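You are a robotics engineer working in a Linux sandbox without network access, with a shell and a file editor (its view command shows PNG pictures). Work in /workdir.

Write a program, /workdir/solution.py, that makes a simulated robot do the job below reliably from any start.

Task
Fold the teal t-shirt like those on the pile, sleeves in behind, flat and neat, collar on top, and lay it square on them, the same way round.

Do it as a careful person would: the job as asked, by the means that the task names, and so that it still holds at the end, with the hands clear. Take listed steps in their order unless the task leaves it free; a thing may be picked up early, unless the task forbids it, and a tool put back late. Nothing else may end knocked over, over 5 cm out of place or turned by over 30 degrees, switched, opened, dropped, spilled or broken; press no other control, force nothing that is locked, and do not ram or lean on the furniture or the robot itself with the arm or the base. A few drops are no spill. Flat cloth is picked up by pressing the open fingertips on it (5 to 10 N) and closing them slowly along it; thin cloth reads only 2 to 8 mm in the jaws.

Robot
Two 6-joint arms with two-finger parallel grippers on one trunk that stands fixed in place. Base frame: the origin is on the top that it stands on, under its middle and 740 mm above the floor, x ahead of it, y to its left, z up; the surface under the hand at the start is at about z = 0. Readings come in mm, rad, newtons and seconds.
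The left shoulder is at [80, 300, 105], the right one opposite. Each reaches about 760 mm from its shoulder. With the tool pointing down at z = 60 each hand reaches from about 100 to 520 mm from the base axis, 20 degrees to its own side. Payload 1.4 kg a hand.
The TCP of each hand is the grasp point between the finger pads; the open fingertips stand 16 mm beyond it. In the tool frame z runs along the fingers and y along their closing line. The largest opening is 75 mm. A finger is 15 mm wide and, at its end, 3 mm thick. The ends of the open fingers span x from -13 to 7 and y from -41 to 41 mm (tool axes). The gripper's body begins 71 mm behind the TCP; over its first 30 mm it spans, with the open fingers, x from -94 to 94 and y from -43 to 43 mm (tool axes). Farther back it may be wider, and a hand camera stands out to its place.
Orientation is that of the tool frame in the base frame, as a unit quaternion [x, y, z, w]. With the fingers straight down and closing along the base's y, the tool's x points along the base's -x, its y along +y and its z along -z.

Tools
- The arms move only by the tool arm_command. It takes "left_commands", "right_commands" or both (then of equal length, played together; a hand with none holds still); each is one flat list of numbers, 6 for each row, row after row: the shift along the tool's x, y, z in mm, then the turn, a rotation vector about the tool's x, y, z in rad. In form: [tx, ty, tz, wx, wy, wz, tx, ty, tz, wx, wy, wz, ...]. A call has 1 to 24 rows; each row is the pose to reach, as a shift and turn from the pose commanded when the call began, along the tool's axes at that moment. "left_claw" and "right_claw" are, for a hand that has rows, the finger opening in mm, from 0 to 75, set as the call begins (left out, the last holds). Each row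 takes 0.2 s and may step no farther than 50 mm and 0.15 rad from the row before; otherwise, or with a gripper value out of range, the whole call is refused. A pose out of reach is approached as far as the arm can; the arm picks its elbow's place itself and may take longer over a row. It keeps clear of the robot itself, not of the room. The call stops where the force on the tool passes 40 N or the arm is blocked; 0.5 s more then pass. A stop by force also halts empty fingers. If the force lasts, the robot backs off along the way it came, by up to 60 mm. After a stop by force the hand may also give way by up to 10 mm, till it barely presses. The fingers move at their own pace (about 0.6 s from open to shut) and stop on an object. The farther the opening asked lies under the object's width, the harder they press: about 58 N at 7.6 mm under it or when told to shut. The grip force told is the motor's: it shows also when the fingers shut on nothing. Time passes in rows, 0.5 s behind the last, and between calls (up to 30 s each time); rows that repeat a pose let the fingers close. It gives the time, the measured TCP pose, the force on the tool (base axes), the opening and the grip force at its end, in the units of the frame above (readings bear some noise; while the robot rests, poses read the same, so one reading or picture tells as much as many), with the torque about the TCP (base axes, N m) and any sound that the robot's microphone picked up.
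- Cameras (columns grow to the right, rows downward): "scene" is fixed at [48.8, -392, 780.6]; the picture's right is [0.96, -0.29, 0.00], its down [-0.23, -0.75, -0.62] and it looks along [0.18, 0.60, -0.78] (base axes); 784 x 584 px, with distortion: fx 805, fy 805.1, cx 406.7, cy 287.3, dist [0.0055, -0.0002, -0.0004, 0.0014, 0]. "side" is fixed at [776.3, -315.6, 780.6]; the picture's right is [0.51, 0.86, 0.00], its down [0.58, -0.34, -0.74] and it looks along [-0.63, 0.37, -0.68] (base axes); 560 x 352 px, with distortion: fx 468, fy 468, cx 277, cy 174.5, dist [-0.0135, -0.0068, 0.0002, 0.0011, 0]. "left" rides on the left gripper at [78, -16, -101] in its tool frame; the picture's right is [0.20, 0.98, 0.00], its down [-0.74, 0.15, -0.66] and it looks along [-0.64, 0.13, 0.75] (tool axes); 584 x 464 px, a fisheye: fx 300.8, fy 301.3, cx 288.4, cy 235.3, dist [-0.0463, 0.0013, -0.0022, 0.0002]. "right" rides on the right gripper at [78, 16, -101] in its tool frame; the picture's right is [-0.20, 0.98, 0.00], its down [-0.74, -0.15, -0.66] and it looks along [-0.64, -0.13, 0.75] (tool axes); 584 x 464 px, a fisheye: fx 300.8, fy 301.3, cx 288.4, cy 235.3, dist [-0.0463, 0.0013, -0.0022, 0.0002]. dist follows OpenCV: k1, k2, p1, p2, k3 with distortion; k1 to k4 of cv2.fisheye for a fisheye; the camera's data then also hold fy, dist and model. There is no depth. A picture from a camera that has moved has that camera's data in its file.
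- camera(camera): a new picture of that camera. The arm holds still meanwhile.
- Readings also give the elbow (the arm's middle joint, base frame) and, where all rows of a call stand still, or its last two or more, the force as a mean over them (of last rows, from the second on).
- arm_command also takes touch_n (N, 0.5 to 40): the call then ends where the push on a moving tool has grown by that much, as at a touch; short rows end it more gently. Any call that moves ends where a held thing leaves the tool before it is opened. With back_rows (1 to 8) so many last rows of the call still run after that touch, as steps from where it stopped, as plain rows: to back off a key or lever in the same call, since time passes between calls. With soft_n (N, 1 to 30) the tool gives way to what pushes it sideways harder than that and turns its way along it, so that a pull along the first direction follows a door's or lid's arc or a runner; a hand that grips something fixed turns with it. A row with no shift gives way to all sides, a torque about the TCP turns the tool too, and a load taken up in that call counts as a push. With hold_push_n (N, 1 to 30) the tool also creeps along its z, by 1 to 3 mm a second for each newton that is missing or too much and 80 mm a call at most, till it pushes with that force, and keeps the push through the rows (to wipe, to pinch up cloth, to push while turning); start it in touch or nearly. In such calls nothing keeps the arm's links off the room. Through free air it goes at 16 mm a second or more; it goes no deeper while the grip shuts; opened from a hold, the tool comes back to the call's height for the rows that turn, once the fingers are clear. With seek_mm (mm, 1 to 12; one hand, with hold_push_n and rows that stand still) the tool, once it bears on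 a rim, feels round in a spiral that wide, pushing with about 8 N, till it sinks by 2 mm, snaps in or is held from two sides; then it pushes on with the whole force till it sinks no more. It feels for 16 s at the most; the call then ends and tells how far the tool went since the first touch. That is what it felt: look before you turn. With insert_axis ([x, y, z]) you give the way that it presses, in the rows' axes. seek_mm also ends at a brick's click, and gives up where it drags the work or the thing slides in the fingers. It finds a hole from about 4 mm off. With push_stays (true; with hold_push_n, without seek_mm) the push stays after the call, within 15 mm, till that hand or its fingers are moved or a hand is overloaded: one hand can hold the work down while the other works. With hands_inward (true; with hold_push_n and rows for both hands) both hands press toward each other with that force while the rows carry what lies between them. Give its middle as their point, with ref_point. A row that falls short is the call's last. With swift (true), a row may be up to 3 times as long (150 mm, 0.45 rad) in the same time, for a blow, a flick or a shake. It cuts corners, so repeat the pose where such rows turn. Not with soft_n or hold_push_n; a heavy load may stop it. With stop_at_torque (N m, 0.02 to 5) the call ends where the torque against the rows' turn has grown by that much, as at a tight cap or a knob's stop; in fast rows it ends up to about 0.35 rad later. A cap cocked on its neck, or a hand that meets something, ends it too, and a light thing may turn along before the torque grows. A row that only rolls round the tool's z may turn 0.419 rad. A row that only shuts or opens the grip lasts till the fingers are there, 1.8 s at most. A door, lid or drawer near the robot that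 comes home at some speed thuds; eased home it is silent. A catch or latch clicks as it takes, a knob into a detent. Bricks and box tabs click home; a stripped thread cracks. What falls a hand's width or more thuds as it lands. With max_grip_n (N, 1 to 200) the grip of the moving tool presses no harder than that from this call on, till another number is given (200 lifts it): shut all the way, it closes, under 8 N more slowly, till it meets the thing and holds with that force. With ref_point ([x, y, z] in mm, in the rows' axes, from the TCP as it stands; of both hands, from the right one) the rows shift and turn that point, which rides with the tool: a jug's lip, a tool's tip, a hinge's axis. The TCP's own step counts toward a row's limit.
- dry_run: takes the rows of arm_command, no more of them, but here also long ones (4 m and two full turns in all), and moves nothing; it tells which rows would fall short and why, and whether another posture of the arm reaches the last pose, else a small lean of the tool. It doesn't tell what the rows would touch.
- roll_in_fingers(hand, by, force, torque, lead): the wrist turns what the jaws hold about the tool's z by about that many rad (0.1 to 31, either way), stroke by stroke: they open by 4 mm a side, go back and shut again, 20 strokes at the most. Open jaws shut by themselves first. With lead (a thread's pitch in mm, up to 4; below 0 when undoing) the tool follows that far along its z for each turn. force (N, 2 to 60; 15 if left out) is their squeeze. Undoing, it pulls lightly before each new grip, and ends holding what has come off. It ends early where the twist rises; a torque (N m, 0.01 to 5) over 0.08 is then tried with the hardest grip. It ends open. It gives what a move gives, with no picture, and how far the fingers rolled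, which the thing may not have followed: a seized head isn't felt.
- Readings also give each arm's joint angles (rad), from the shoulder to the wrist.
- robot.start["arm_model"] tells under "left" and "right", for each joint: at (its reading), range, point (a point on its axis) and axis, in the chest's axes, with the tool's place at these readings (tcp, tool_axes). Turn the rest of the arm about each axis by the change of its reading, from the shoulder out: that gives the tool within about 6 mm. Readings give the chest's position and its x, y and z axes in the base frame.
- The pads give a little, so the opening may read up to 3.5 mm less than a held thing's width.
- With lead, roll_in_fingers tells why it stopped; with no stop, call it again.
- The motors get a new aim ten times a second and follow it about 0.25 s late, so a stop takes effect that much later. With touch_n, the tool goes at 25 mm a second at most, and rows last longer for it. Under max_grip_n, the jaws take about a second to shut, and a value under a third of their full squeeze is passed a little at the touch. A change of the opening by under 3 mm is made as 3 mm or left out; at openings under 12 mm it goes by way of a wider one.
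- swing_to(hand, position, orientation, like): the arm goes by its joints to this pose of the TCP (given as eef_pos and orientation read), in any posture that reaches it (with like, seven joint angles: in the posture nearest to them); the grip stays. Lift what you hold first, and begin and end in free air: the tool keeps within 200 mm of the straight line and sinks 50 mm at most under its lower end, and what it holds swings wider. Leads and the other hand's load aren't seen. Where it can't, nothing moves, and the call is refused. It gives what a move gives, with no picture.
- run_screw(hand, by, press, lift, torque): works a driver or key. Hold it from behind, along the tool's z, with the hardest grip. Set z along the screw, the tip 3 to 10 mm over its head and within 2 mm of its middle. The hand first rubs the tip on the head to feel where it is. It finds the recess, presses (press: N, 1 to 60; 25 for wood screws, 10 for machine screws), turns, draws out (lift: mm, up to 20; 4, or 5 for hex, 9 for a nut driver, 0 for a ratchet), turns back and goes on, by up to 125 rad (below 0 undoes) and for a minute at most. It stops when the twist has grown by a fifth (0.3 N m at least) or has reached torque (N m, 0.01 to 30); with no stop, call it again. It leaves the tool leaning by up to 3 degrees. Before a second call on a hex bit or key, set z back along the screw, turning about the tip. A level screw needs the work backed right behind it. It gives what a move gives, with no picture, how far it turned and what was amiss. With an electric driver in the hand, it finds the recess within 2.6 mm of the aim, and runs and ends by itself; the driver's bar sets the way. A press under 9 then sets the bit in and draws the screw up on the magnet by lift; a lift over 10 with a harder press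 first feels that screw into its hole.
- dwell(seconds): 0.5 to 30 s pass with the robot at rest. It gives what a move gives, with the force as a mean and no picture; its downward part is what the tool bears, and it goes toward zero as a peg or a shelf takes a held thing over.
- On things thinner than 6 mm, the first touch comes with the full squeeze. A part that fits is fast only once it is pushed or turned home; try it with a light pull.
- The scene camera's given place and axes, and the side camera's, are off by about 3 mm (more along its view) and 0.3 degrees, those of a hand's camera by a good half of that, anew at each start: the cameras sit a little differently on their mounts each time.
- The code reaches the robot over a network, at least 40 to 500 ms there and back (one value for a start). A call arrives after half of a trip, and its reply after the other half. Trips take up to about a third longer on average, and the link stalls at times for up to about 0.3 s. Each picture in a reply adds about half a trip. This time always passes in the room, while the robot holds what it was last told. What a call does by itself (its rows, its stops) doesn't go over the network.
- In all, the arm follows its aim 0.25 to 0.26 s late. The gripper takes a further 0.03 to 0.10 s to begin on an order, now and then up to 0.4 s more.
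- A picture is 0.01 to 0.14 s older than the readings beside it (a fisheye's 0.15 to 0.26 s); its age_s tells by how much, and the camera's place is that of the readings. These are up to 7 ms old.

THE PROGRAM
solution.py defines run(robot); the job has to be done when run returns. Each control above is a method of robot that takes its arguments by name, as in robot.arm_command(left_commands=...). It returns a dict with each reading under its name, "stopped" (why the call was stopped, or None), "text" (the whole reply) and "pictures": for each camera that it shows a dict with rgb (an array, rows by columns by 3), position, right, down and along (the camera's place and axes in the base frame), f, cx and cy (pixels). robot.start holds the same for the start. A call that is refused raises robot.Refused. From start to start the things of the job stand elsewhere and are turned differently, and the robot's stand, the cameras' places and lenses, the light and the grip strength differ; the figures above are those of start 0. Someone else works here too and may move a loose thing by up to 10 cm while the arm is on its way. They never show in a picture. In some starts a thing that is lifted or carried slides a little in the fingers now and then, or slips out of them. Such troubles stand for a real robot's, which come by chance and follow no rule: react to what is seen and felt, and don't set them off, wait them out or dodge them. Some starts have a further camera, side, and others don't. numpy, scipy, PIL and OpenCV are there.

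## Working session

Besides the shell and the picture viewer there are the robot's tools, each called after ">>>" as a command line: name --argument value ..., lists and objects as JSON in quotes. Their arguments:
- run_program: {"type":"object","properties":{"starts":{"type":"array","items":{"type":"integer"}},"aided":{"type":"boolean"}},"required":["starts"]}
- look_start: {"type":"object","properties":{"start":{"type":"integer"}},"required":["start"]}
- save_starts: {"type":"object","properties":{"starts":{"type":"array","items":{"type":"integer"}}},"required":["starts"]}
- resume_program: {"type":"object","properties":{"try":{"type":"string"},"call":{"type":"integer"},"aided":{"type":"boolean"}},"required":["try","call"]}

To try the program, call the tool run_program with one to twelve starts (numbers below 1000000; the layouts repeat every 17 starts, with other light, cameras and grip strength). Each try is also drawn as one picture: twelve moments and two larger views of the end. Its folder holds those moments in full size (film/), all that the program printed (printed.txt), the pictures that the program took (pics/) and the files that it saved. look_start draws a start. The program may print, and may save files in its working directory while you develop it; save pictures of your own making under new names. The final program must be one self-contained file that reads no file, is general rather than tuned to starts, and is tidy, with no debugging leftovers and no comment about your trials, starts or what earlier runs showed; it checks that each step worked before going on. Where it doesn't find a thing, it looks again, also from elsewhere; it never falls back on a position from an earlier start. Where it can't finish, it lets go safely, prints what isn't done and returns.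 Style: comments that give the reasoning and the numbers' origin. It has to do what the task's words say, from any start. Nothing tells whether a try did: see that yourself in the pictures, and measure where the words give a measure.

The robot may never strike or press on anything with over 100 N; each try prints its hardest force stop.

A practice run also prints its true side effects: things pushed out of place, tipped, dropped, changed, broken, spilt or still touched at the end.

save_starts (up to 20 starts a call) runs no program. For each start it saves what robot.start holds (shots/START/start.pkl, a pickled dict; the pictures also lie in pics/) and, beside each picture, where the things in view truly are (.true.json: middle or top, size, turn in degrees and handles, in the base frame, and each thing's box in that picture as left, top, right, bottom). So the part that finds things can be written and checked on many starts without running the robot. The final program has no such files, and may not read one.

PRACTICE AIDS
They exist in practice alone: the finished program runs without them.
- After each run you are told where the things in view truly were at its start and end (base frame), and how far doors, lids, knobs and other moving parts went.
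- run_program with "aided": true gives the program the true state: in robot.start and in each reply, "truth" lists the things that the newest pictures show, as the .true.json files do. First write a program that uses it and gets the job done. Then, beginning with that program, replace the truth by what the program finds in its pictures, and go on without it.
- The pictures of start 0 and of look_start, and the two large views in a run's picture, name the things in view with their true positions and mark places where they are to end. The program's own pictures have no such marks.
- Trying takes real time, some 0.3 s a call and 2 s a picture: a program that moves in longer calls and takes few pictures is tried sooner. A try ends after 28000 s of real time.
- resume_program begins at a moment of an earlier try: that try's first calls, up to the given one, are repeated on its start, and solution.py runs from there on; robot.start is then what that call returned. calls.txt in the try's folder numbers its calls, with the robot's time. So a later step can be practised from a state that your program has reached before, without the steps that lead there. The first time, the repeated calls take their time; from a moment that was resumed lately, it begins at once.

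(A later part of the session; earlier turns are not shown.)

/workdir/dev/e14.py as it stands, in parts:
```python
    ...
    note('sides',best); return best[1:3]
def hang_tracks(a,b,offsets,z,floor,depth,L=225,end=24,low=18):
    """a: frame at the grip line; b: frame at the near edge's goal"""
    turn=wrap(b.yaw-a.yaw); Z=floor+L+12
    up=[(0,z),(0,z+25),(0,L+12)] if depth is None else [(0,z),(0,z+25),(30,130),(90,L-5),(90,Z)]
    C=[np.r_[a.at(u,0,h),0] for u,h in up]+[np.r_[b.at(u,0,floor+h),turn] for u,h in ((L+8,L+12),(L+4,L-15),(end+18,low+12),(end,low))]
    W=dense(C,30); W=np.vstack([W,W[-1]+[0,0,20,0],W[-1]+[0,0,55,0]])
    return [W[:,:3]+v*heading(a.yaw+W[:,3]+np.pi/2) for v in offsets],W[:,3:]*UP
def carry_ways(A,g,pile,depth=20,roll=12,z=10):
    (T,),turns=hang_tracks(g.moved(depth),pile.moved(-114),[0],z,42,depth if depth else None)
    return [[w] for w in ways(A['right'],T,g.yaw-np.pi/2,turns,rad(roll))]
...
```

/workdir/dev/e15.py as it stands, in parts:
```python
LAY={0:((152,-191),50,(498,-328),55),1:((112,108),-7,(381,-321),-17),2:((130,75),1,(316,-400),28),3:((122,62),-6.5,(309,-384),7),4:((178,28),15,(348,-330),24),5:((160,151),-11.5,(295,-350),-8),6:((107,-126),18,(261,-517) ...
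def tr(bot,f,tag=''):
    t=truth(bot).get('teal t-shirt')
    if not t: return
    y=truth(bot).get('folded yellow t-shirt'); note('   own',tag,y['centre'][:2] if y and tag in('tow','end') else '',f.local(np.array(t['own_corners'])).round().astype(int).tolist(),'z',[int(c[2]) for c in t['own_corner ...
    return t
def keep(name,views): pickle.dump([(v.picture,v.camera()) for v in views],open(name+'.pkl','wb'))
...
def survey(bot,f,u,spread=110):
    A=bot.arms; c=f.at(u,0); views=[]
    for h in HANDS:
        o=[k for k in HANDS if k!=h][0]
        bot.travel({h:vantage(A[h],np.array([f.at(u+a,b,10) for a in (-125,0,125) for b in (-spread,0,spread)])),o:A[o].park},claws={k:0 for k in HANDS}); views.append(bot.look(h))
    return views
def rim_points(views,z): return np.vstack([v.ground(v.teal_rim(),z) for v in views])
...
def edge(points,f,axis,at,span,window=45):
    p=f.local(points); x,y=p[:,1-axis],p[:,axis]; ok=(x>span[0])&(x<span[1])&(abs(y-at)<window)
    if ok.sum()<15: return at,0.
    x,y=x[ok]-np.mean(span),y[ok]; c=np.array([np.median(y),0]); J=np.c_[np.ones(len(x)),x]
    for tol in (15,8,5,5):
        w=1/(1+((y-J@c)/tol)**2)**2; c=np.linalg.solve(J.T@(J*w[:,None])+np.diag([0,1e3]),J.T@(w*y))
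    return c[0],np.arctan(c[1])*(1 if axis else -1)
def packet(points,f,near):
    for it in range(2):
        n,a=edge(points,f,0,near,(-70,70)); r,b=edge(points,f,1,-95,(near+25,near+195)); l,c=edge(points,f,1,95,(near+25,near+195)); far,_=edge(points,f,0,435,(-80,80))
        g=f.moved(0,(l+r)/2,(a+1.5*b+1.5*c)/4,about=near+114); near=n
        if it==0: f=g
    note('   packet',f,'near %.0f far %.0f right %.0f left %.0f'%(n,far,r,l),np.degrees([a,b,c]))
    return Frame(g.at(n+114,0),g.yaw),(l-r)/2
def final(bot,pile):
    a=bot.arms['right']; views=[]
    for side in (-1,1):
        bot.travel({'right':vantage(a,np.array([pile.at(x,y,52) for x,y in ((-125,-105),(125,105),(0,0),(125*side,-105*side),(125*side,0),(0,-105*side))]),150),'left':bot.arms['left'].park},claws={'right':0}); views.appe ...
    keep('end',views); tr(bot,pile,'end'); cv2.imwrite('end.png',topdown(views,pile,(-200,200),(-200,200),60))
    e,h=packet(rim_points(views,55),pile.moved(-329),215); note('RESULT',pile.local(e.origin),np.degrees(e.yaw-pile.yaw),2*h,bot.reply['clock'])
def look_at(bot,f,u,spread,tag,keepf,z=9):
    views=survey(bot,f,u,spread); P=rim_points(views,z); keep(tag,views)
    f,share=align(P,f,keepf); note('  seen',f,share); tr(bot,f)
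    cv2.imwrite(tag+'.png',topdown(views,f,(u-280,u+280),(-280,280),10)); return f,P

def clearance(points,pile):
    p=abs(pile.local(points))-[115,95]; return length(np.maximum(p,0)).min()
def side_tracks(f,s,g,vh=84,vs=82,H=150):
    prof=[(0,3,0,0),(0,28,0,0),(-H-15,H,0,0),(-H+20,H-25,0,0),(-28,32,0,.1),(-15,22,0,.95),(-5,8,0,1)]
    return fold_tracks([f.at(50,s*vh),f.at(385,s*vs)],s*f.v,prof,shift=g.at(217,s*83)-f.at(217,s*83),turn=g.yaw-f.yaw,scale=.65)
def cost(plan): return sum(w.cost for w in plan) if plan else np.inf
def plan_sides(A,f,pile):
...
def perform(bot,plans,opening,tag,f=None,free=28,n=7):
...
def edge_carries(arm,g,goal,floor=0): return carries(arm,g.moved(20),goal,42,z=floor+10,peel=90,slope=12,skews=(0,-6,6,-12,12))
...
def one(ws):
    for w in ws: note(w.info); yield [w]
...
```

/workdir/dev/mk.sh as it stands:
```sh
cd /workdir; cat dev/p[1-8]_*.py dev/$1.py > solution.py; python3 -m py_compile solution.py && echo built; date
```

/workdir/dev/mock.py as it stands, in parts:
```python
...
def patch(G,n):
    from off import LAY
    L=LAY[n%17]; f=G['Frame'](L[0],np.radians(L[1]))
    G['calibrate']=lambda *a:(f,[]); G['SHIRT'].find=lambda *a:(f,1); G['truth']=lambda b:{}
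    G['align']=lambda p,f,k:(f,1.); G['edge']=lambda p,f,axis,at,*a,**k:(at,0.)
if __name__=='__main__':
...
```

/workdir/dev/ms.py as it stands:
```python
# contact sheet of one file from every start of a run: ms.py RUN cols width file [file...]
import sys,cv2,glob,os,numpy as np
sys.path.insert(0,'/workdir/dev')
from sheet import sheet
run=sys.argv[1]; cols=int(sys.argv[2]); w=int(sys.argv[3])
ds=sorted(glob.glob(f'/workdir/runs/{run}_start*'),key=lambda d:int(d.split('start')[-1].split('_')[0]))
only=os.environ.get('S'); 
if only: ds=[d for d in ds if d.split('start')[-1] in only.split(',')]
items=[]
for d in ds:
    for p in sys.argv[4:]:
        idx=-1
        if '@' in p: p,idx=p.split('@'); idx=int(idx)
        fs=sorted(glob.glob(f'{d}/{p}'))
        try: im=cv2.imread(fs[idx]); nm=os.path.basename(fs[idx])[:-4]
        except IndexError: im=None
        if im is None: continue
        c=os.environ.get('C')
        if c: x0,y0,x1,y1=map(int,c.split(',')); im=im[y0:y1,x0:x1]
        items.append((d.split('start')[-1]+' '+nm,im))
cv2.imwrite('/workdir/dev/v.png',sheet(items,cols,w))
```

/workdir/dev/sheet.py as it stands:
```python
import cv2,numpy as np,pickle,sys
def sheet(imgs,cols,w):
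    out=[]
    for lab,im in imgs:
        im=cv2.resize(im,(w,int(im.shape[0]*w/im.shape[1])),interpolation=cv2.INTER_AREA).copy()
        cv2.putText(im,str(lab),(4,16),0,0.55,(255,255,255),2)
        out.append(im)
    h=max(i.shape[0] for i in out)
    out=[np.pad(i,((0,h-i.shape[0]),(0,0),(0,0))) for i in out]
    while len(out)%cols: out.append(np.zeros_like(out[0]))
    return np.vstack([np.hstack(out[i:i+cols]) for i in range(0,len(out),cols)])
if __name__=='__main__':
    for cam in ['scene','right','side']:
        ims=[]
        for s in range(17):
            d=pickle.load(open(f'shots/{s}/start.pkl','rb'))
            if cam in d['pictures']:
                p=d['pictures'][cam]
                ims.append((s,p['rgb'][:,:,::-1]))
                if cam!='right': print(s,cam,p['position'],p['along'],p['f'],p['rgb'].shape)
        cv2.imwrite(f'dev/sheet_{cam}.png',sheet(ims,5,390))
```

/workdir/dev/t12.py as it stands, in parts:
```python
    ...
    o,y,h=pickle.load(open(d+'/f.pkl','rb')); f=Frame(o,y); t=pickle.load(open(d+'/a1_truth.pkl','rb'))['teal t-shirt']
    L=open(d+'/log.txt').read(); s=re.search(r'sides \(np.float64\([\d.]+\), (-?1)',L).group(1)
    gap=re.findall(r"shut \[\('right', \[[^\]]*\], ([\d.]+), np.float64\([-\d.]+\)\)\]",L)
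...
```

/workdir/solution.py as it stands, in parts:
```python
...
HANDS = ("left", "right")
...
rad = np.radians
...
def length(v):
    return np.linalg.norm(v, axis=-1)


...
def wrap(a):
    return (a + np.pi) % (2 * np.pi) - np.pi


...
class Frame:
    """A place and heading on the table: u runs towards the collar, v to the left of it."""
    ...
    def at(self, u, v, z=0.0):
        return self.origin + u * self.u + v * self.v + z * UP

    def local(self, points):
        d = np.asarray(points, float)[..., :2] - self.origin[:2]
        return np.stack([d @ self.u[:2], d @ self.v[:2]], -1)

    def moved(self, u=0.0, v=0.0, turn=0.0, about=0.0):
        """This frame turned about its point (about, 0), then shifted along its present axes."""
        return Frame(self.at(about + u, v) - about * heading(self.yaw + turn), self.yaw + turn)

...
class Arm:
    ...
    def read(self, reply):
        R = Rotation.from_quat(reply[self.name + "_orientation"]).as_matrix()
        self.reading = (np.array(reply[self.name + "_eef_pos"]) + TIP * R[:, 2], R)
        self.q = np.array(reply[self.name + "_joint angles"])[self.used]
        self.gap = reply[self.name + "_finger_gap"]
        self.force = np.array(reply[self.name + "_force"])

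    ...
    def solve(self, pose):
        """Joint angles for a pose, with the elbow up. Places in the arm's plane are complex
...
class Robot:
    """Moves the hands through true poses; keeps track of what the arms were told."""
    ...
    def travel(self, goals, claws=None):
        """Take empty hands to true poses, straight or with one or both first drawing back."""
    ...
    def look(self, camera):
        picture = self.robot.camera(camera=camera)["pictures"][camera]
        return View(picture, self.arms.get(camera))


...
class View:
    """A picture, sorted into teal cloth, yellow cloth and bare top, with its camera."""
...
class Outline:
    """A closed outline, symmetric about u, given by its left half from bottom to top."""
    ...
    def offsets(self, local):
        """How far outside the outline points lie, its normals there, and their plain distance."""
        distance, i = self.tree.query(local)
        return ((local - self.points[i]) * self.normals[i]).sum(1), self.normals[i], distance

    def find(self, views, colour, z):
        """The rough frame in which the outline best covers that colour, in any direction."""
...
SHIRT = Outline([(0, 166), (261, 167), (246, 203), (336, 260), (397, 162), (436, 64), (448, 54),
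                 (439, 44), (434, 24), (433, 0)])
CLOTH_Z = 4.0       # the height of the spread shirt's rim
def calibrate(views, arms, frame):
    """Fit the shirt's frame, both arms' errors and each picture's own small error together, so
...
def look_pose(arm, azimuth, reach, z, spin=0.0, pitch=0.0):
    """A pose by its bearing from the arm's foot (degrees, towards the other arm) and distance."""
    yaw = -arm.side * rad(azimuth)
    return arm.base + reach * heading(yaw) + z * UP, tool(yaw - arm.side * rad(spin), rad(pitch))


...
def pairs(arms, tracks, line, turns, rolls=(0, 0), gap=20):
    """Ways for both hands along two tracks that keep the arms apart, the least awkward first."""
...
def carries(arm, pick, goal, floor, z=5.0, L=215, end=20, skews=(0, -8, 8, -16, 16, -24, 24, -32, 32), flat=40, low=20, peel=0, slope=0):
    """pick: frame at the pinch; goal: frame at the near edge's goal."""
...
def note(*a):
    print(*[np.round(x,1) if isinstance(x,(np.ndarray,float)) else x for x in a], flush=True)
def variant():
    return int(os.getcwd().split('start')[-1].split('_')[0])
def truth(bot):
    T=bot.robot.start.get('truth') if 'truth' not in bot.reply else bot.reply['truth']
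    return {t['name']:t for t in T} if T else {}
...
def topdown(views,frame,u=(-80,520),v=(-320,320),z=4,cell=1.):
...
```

```bash
cd /workdir/dev && for r in 006_start7 007_start7 008_start7 009_start4; do echo "== $r"; sed -n '/^def run/,$p' ../runs/$r/solution.py | cut -c1-220 | grep -v "bot=Robot\|views\|pickle\|import sys" | head -24; ls ../runs/$r | tr '\n' ' '; done
```

```text
== 006_start7
def run(robot):
    for a in [(15,330,125,35),(50,235,130,0),(55,170,130,-35),(30,400,100,10,20)]:
        bot.travel({h:look_pose(A[h],*a) for h in HANDS},claws={h:0 for h in HANDS}); show(bot,'look')
    t=time.process_time()
    note('truth',true_frame(truth(bot)['teal t-shirt']))
    for h in HANDS: note(h,np.degrees(A[h].error[:6]),A[h].error[6:9]*1e3,A[h].error[9:])
calls.txt film film.png log.pkl pics printed.txt solution.py top.png == 007_start7
def run(robot):
    k=(variant()-7)//17%12
    V=[dict(mode='plain',n=7,open=40),dict(mode='slow',n=7,open=40),dict(mode='plain',n=7,open=25),dict(mode='plain',n=3,open=40),
       dict(mode='plain',n=11,open=30),dict(mode='hold',n=7,open=40),dict(mode='hold',n=7,open=25),dict(mode='plain',n=7,open=55),
       dict(mode='plain',n=7,open=17),dict(mode='steps',n=7,open=40),dict(mode='slow',n=7,open=25),dict(mode='slow',n=7,open=32,g=7)][k]
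    for a in [(15,330,125,35),(55,170,130,-35),(30,400,100,10,20)]:
        bot.travel({h:look_pose(A[h],*a) for h in HANDS},claws={h:0 for h in HANDS})
    try:
        for side in (-1,1):
            poses={'left':pinch_pose(A['left'],f.at(385,side*94.5,4),f.yaw),'right':pinch_pose(A['right'],f.at(50,side*94.5,4),f.yaw)}
            fold(bot,poses,side*f.v,170,V)
            survey(bot,f,'fold%d'%(side>0),us=(150,330))
        pile=Frame((423,-302),rad(74)); m=k%4
        if m<2:
            if m: poses={'left':(f.at(225,70,8),tool(f.yaw-rad(80),rad(35))),'right':(f.at(225,-70,8),tool(f.yaw+rad(55),rad(35)))}
            else: poses={'left':(f.at(225,90,4),tool(f.yaw-rad(25),rad(0))),'right':(f.at(225,-90,4),tool(f.yaw,rad(15)))}
            note({h:A[h].reaches(poses[h]) for h in HANDS})
            fold(bot,poses,-f.u,235,V,inward=30,drag=200,z0=18)
            survey(bot,f,'fold2',us=(130,))
            transfer(bot,f.at(35,0,10),f,pile,dict(V,open=max(V['open'],40)))
        else:
            bot.travel({'left':park(A['left'])})
            transfer(bot,f.at(225,0,6),f,pile,dict(V,open=40 if m==2 else 70))
    except GiveUp as e: note('gave up',e)
calls.txt end.png film film.png fold0.pkl fold0.png fold1.pkl fold1.png fold2.pkl fold2.png log.txt pics printed.txt solution.py == 008_start7
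def run(robot):
    k=(variant()-7)//17%12; hv,dv=k%4,k//4
    f=f0=Frame((227,-108),rad(57.3)); pile=Frame((423,-302),rad(74))
    try:
        for side in (-1,1):
            poses={'left':pinch_pose(A['left'],f.at(385,side*90,4),f.yaw),'right':pinch_pose(A['right'],f.at(50,side*90,4),f.yaw)}
            fold(bot,f,poses,side*f.v,172,40,195,-16,8)
            bot.look('right'); t=tr(bot,f0,'side')
            if side<0 and t:
                oc=f0.local(np.array(t['own_corners'])); nk=f0.local(np.array(t['neck'])); hem=f0.at(oc[0][0],oc[0][1]-166)
                d=np.array(t['neck'])-hem; f=Frame(hem,np.arctan2(d[1],d[0])); note(f)
        if t: f=Frame(f.at(0,f.local(np.array(t['neck']))[1]),f.yaw)
        def two(u,v): return {'left':(f.at(u,v,8),tool(f.yaw-rad(75),rad(35))),'right':(f.at(u,-v,8),tool(f.yaw+rad(60),rad(35)))}
        if hv<3:
            v,op=((65,45),(50,55),(58,70))[hv]
            fold(bot,f,two(222,v),-f.u,228,op,70,130,18,True); end=92
        else:
            fold(bot,f,two(150,62),-f.u,155,45,100,30,18,True); bot.look('right'); tr(bot,f,'tuck')
            poses=two(222-45,62); pinch(bot,poses,40,6)
            swing(bot,poses,-f.u,[(0,0,12),(0,0,30),(20,0,62),(60,0,75),(100,0,62),(125,0,25)],'roll'); let_go(bot,HANDS,-f.u); end=52
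        a=A['right']; C=f.at(end-10,-95); d=unit(f.u*229+f.v*189); D=unit(pile.u*229+pile.v*189); T=pile.at(-114,-94)
        if dv<2:
            tilt=rad(45); R=scoop_axes(a,C+20*UP,d,tilt); depth=40
            bot.travel({'right':(C-10*d+80*UP,R)},claws={'right':50})
calls.txt end.png film film.png half.png log.txt pics printed.txt solution.py == 009_start4
def run(robot):
    k=(variant()-4)//17%12
    for a in [(15,330,125,35),(55,170,130,-35),(30,400,100,10,20)]:
    def refit(f,side):
        bot.look('right'); t=tr(bot,f0,'side')
        if not t: return f
        hem=f.local(np.array(t['own_corners']))[0 if side<0 else 1]; hem=f.at(hem[0],hem[1]+side*166)
        return Frame(hem,bearing(np.array(t['neck'])-hem))
    def centre(f):
        bot.look('right'); t=tr(bot,f0,'side')
        return f.moved(0,f.local(np.array(t['neck']))[1]) if t else f
    def side(f,s,vh=90,vs=90,tilt=0,u=(50,385),op=40,z=3,pics=False):
        fold(bot,[f.at(u[0],s*vh),f.at(u[1],s*vs)],s*f.v,under(168,190,-14,8 if z<5 else 14,tilt),op,z,'side',pics=pics,f=f0)
    try:
        if k<8:
            vh,vs={4:(76,88),5:(82,86)}.get(k,(90,90))
            side(f,-1,vh,vs); f=refit(f,-1); side(f,1,vh,vs); f=centre(f)
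            v,op,H,tilt={0:(72,70,178,0),1:(72,70,178,40),2:(72,70,155,40),3:(72,70,122,40),4:(64,70,168,40),5:(66,55,175,40),6:(58,70,168,40),7:(72,70,168,40)}[k]
            if k<7:
                end=50 if k!=3 else 20
                fold(bot,[f.at(210,v),f.at(210,-v)],-f.u,under(H,130,end,20,tilt),op,7,'half',3,True,f0); u0=210-end-25
            else:
                fold(bot,[f.at(112,v),f.at(112,-v)],-f.u,under(92,100,-20,16,30),60,7,'tuck',3,True,f0)
                arc=[(100-100*np.cos(a),16+100*np.sin(a),40*a/np.pi,0) for a in np.linspace(.3,np.pi-.05,8)]
calls.txt end.pkl end.png err.pkl film film.png half.pkl half.png log.txt pics printed.txt solution.py 
```

```bash
cd /workdir/dev && python3 ms.py 009 6 270 half.png end.png; sed -n '/^def run/,$p' ../runs/009_start4/solution.py | cut -c1-240 | tail -18; grep -n "def under" -A3 ../runs/009_start4/solution.py
```

```text
            vs=(110,-110) if k<10 else (68,-110)
            g=Frame((350,10),rad(75)).moved(-315)
            fold(bot,[f.at(210,v) for v in vs],-f.u,under(190 if k<10 else 178,60,0,14,40,180),40 if k<10 else 65,4,'half',3,True,f0,(g.at(210,sum(vs)/2),g.yaw-f.yaw)); u0=195; f=g
            f=centre(f); views=[glance(bot,'right',f.at(u0+110,0))]; cv2.imwrite('mid.png',topdown(views,f,(u0-60,u0+340),(-280,280),10))
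            op=(60,45)[k%2]
            for s in (1,-1) if k<10 else (-1,):
                side(f,s,u=(u0+35,u0+190),op=op,z=6,pics=True,tilt=(0,25)[k%2]); f=centre(f)
        views=[glance(bot,'left',f.at(u0+115,0)),glance(bot,'right',f.at(u0+115,0))]; keep('half',views); tr(bot,f,'half')
        cv2.imwrite('half.png',topdown(views,f,(u0-80,u0+320),(-200,200),15))
        a=A['right']; C=corner(views,f,(u0-100,u0+330)); note('corner',f.local(C)); dg=np.arctan2(189,229); depth=22
        hitch,P,back=tow_way(C+depth*heading(f.yaw+dg),f.yaw+dg,pile.at(-114,-94)+(depth+5)*heading(pile.yaw+dg),pile.yaw+dg); note('hitch',np.degrees(hitch))
        W=dense([np.r_[P[0]+10*UP,0],np.r_[P[0]+30*UP,0]]+[np.r_[p+UP*z,b-back[0]] for p,b,z in list(zip(P,back,np.minimum(66,30+np.arange(41)*6)))[2::2]]+[np.r_[P[-1]+56*UP,back[-1]-back[0]]],40)
        way=ways(a,W[:,:3],f.yaw+dg+np.pi/2,W[:,3:]*UP)[0]
        pinch(bot,[way],55,10); bot.move({'right':way.poses[1:]},step=40); show(bot,'end'); bot.hold(['right'],1,claws={'right':28}); bot.move({'right':[raised(way.poses[-1],60)]})
        views=[glance(bot,'right',pile.origin,200,pile.yaw-rad(80))]
        bot.travel({'right':look_pose(a,-40,200,130)}); views+=[bot.look(c) for c in bot.fixed]; keep('end',views); tr(bot,pile,'end')
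        cv2.imwrite('end.png',topdown(views,pile,(-200,200),(-200,200),55))
    except GiveUp as e: note('gave up',e)
664:def under(H,inward,end,z0,tilt,back=None):
665-    back=inward if back is None else back
666-    return [(0,28,0,0),(-inward,H,0,0),(-back,H,0,1),(-back+35,H-25,0,1),(end-15,z0+15,tilt*.9,1),(end,z0,tilt,1)]
667-def glance(bot,h,point,z=150,yaw=None):
```

View /workdir/dev/v.png

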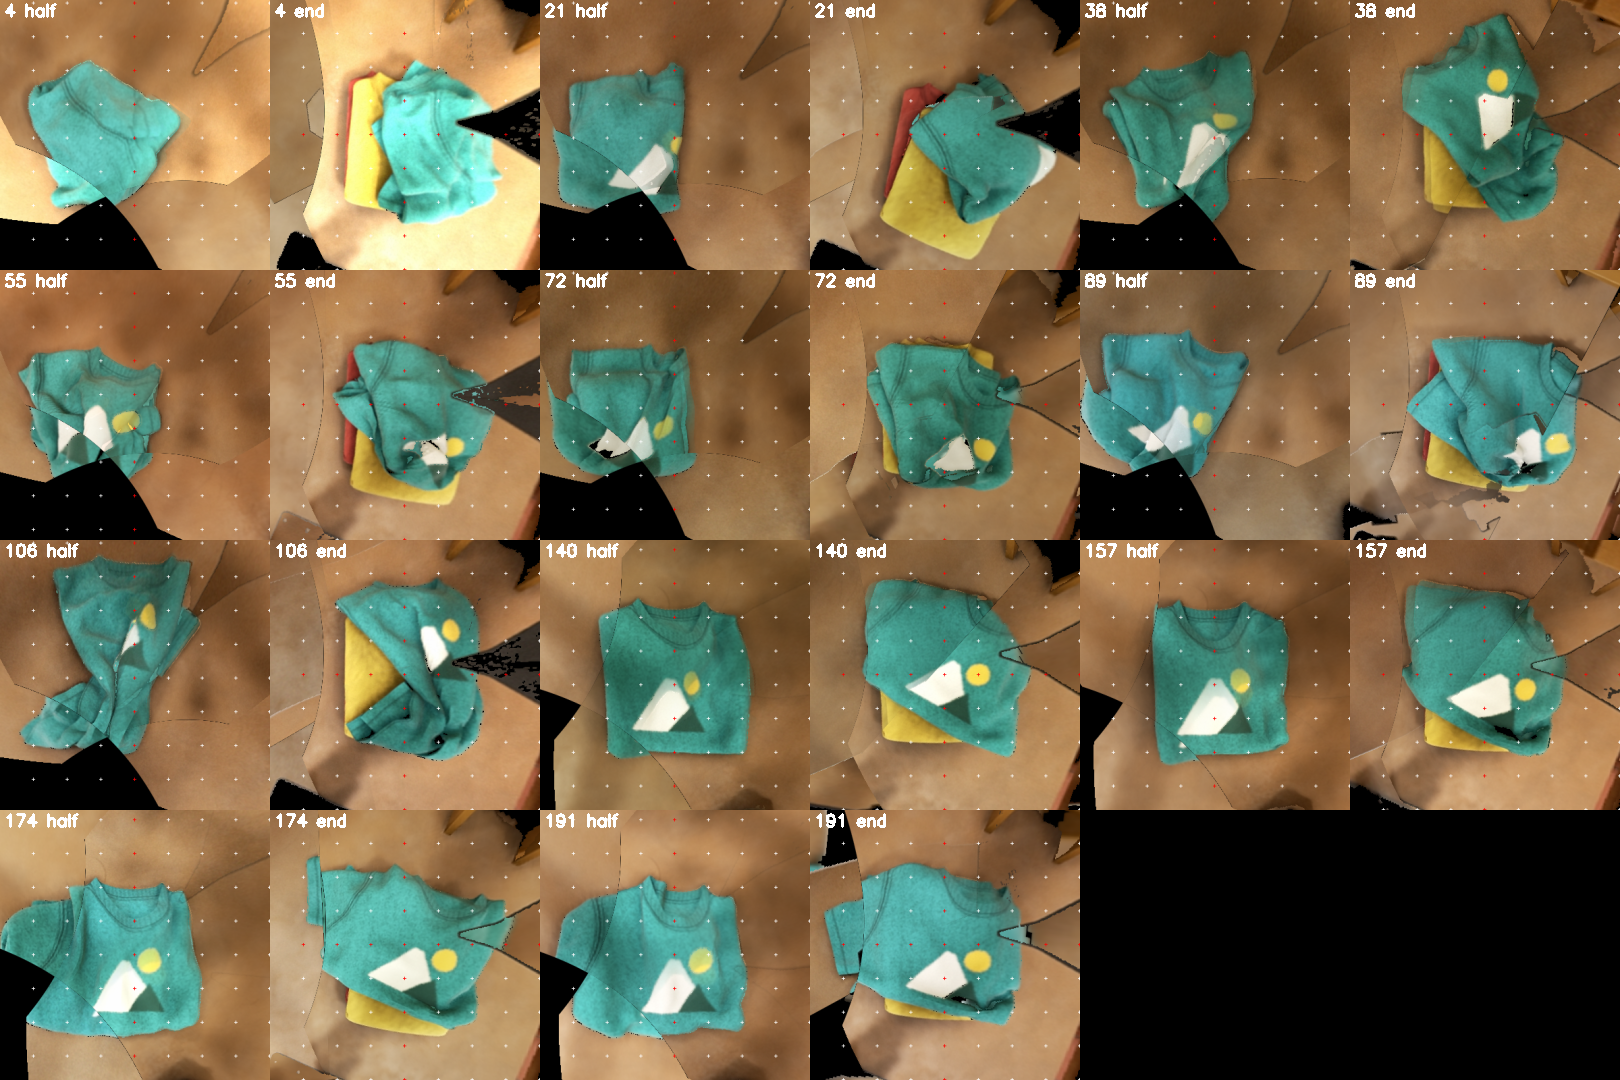

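```bash
cd /workdir/dev && python3 - <<'E'
e=open('e15.py').read()
head=e[:e.index('def run(')]
e4=open('e14.py').read()
hang=e4[e4.index('def hang_tracks'):e4.index('def carry_ways')]
new='''
def strip_outline(a,b): return Outline([(0,a),(424,b),(436,64),(448,54),(439,44),(434,24),(433,0)])
def fit_strip(P,f,a=85,b=85):
    for tol in (30,30,20,15,10,7,5,5):
        O=strip_outline(a,b); p=f.local(P); miss,n,d=O.offsets(p); w=1/(1+(d/tol)**2)**2; side=abs(n[:,1])*(abs(p[:,1])>65); t=p[:,0]/424
        J=np.c_[n,(p[:,0]-220)*n[:,1]-p[:,1]*n[:,0],side*(1-t),side*t]
        s=np.linalg.solve(J.T@(J*w[:,None])+np.diag([1,1,1e4,20*(tol>15)*50+5,20*(tol>15)*50+5]),J.T@(w*miss)); f=f.moved(*s[:3],about=220); a+=s[3]; b+=s[4]
    return f,a,b,np.mean(d<8)
def half_pairs(A,f,g,off):
    T,turns=hang_tracks(f.moved(203),g,[off,-off],5,0,None,L=222,end=15,low=14); return pairs(A,T,f.yaw+np.pi/2,turns,gap=18)
def plan_half(A,f,pile,off):
    C=[]
    for x in (215,255,295):
        for y in (-120,-80,-40,0):
            for yaw in (0,12,24,36,50):
                g=Frame((x,y),rad(yaw))
                if clearance(np.array([g.at(u,-95) for u in range(0,240,40)]),pile)<45: continue
                w=next(edge_carries(A['right'],g,pile.moved(-114)),None)
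                if w: C.append((w.cost+.25*abs(np.degrees(wrap(g.yaw-f.yaw)))+.03*length(g.at(220,0)-f.at(218,0)),len(C),g))
    best=(np.inf,)
    for c,_,g in sorted(C)[:20]:
        c+=cost(next(half_pairs(A,f,g,off),None))
        if c<best[0]: best=c,g
    note('stage',best); return best[1]
def run(robot):
    n=variant(); k=n//17%3; L=LAY[n%17]; pile=Frame(L[2],rad(L[3]))
    import sys; sys.stdout=open('log.txt','w'); note('variant',k)
    bot=Robot(robot); A=bot.arms
    views=[View(robot.start['pictures'][c],A.get(c)) for c in robot.start['pictures']]
    for a in [(15,330,125,35),(55,170,130,-35),(30,400,100,10,20)]:
        bot.travel({h:look_pose(A[h],*a) for h in HANDS},claws={h:0 for h in HANDS}); views+=[bot.look(h) for h in HANDS]
    f,sc=SHIRT.find(views,'teal',CLOTH_Z); f,sh=calibrate(views,A,f); note(f,bot.reply['clock'])
    pickle.dump({h:A[h].error for h in HANDS},open('err.pkl','wb')); keep('first',views)
    try:
        s,g=plan_sides(A,f,pile); v=[(70,90),(88,86),(88,86)][k]; off=[0,40,52][k]
        perform(bot,pairs(A,*side_tracks(f,s,g,*v),gap=33),40,'side')
        f,P=look_at(bot,g,220,100,'a0',lambda u,v:s*v<50,6); note('  edge',edge(P,f,1,s*88,(40,400)))
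        perform(bot,pairs(A,*side_tracks(f,-s,f,*v),gap=30),40,'side')
        views=survey(bot,f,220,100); keep('a1',views); pickle.dump(truth(bot),open('a1_truth.pkl','wb'))
        f,a,b,share=fit_strip(rim_points(views,8),f,v[0]-4,v[1]-4); note('  strip',f,a,b,share*100); tr(bot,f)
        cv2.imwrite('a1.png',topdown(views,f,(-60,500),(-280,280),10))
        pickle.dump((f.origin,f.yaw,(a+b)/2),open('f.pkl','wb'))
        if k==0:
            bot.travel({'left':A['left'].park})
            perform(bot,one(carries(A['right'],f.moved(203),pile.moved(-114),42)),70,'single',pile,n=8)
        else:
            g=plan_half(A,f,pile,off); perform(bot,half_pairs(A,f,g,off),60,'half',g)
            f=g.moved(-205); views=survey(bot,f,320); keep('half',views); tr(bot,f,'half'); cv2.imwrite('half.png',topdown(views,f,(120,520),(-200,200),15))
            g,half=packet(rim_points(views,12),f,205); pickle.dump((g.origin,g.yaw,half),open('g.pkl','wb'))
            bot.travel({'left':A['left'].park}); perform(bot,one(edge_carries(A['right'],g.moved(-114),pile.moved(-114))),60,'carry',pile,n=8)
        final(bot,pile)
    except GiveUp as e: note('gave up',e)
'''
open('e16.py','w').write(head+hang+new)
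m=open('mock.py').read()
m=m.replace("G['edge']=lambda","G['fit_strip']=lambda p,f,a,b:(f,a,b,1.); G['edge']=lambda")
open('mock.py','w').write(m)
E
sh mk.sh e16
cat > t13.py <<'E'
import pickle,glob,numpy as np
G={}; exec(open('/workdir/solution.py').read(),G); globals().update(G)
def load(p):
    out=[]
    for pic,cam in pickle.load(open(p,'rb')):
        v=View(pic); v.place,v.axes=cam; out.append(v)
    return out
if __name__=='__main__': pass
for d in sorted(glob.glob('/workdir/runs/018_*')):
    o,y,h=pickle.load(open(d+'/f.pkl','rb')); f=Frame(o,y); t=pickle.load(open(d+'/a1_truth.pkl','rb'))['teal t-shirt']
    P=rim_points(load(d+'/a1.pkl'),8); g,a,b,s=fit_strip(P,f.moved(10,15,.1,about=220),87,87)
    print(d[-3:],f,g,round(a),round(b),round(s,2),g.local(np.array(t['neck'])).round(),g.local(np.array(t['own_corners'][:2])).round().tolist())
E
python3 t13.py
L=""; for l in 0 4 1 7; do for k in 0 1 2; do L="$L $((l+17*(15+k)))"; done; done; echo $L
(python3 mock.py 255 272 289 259 276 293 & python3 mock.py 256 273 290 262 279 296; wait); for n in $L; do echo $n $((n%17)) $((n/17%3)) $(grep -A2 -E "^stage" /tmp/m_start$n/log.txt | sed 's/np.int64//g;s/np.float64//g') $(grep flip /tmp/m_start$n/log.txt | sed 's/np.int64//g;s/np.float64//g'); done
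```

```text
built
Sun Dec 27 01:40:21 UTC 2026
204 (161, -208, 50.3 deg) (163, -205, 50.4 deg) 81 91 0.86 [433.  -8.] [[9.0, 33.0], [29.0, -64.0]]
207 (123, 18, -4.5 deg) (124, 19, -5.7 deg) 93 85 0.85 [424.  -4.] [[0.0, 40.0], [6.0, -39.0]]
208 (205, -41, 24.0 deg) (203, -40, 23.5 deg) 89 83 0.93 [429.   3.] [[4.0, 28.0], [9.0, -31.0]]
211 (229, -116, 55.4 deg) (238, -120, 57.6 deg) 87 82 0.92 [436. -10.] [[10.0, 36.0], [17.0, -38.0]]
215 (162, 15, 24.8 deg) (166, 16, 24.6 deg) 87 83 0.87 [424.   9.] [[-2.0, 28.0], [9.0, -35.0]]
219 (110, 8, -16.3 deg) (113, 15, -18.0 deg) 81 93 0.89 [438.   9.] [[37.0, 35.0], [22.0, -20.0]]
220 (145, -33, -6.5 deg) (147, -20, -9.2 deg) 89 92 0.71 [434.  -5.] [[16.0, 42.0], [11.0, -32.0]]
222 (95, -17, -5.3 deg) (99, 2, -9.0 deg) 86 89 0.65 [433.  10.] [[13.0, 28.0], [23.0, -19.0]]
223 (136, -2, 10.4 deg) (139, 1, 9.5 deg) 90 90 0.9 [430.   2.] [[6.0, 28.0], [9.0, -32.0]]
229 (180, -41, 12.7 deg) (182, -40, 12.7 deg) 85 88 0.87 [427.  -0.] [[6.0, 29.0], [6.0, -23.0]]
230 (142, 61, 14.9 deg) (145, 62, 14.9 deg) 81 87 0.91 [425.   3.] [[5.0, 26.0], [10.0, -9.0]]
234 (174, -53, 39.4 deg) (177, -53, 39.9 deg) 84 89 0.85 [423.   2.] [[11.0, 40.0], [16.0, -32.0]]
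255 272 289 259 276 293 256 273 290 262 279 296
256 clock 69 calls 29 []
273 clock 92 calls 38 []
290 clock 92 calls 38 []
262 clock 64 calls 29 []
279 clock 83 calls 38 []
296 clock 84 calls 38 []
255 clock 73 calls 29 []
272 clock 92 calls 38 []
289 clock 92 calls 38 []
259 clock 71 calls 30 []
276 clock 93 calls 38 []
293 clock 93 calls 38 []
255 0 0 {'flip': (-90), 'pitch': 9, 'skew': (0), 'lean': 0, 'rt': [(-20, 0), (-60, 0), (-50, 0), (-40, 0)]}
272 0 1 stage ((65.57812383725646), (215, -120, 50.0 deg)) half plan [('left', 17, [221.0, 16.0, 5.0], -40, 28), ('right', 29, [282.0, -35.0, 5.0], 140, 28)] {'flip': (-90), 'pitch': 26, 'skew': (0), 'lean': 0, 'rt': [(-20, 5), (-40, 0), (-40, 0), (-40, 0)]}
289 0 2 stage ((57.741840496404464), (215, -120, 50.0 deg)) half plan [('left', 17, [212.0, 24.0, 5.0], -40, 28), ('right', 21, [292.0, -43.0, 5.0], 140, 20)] {'flip': (-90), 'pitch': 26, 'skew': (0), 'lean': 0, 'rt': [(-20, 5), (-40, 0), (-40, 0), (-40, 0)]}
259 4 0 {'flip': (-90), 'pitch': -9, 'skew': (0), 'lean': 0, 'rt': [(-20, 5), (-40, 0), (-30, 0), (-30, 0)]}
276 4 1 stage ((55.5115764294885), (215, -80, 36.0 deg)) half plan [('left', 17, [368.0, 76.0, 5.0], -65, 28), ('right', 28, [402.0, 3.0, 5.0], 115, 28)] {'flip': (-90), 'pitch': 9, 'skew': (0), 'lean': 0, 'rt': [(-20, 5), (-30, 0), (-30, 0), (-30, 0)]}
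293 4 2 stage ((47.78321935491397), (215, -80, 36.0 deg)) half plan [('left', 17, [363.0, 87.0, 5.0], -65, 28), ('right', 20, [407.0, -8.0, 5.0], 115, 20)] {'flip': (-90), 'pitch': 9, 'skew': (0), 'lean': 0, 'rt': [(-20, 5), (-30, 0), (-30, 0), (-30, 0)]}
256 1 0 {'flip': (90), 'pitch': 9, 'skew': (0), 'lean': 0, 'rt': [(-20, 5), (-30, 0), (-30, 0), (-40, 0)]}
273 1 1 stage ((67.18107594860146), (215, 0, 0.0 deg)) half plan [('left', 32, [304.0, 4.0, 5.0], -97, 36), ('right', 23, [294.0, -76.0, 5.0], 83, 28)] {'flip': (90), 'pitch': 9, 'skew': (0), 'lean': 0, 'rt': [(-20, 5), (-30, 0), (-30, 0), (-40, 0)]}
290 1 2 stage ((58.37982392337102), (215, -40, 0.0 deg)) half plan [('left', 23, [305.0, 16.0, 5.0], -97, 28), ('right', 23, [293.0, -87.0, 5.0], 83, 28)] {'flip': (90), 'pitch': 9, 'skew': (0), 'lean': 0, 'rt': [(-20, 5), (-30, 0), (-30, 0), (-40, 0)]}
262 7 0 {'flip': (-90), 'pitch': 18, 'skew': (0), 'lean': 0, 'rt': [(-30, 0), (-40, 0), (-30, 0), (-40, 0)]}
279 7 1 stage ((96.39296609219087), (215, -120, 50.0 deg)) half plan [('left', 17, [303.0, 84.0, 5.0], -33, 28), ('right', 66, [370.0, 40.0, 5.0], 127, 28)] {'flip': (-90), 'pitch': 18, 'skew': (0), 'lean': 0, 'rt': [(-20, 0), (-40, 0), (-30, 0), (-40, 0)]}
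296 7 2 stage ((65.53160096172036), (215, -120, 50.0 deg)) half plan [('left', 40, [293.0, 91.0, 5.0], -33, 44), ('right', 12, [380.0, 34.0, 5.0], 147, 0)] {'flip': (-90), 'pitch': 18, 'skew': (0), 'lean': 0, 'rt': [(-20, 0), (-40, 0), (-30, 0), (-40, 0)]}
```

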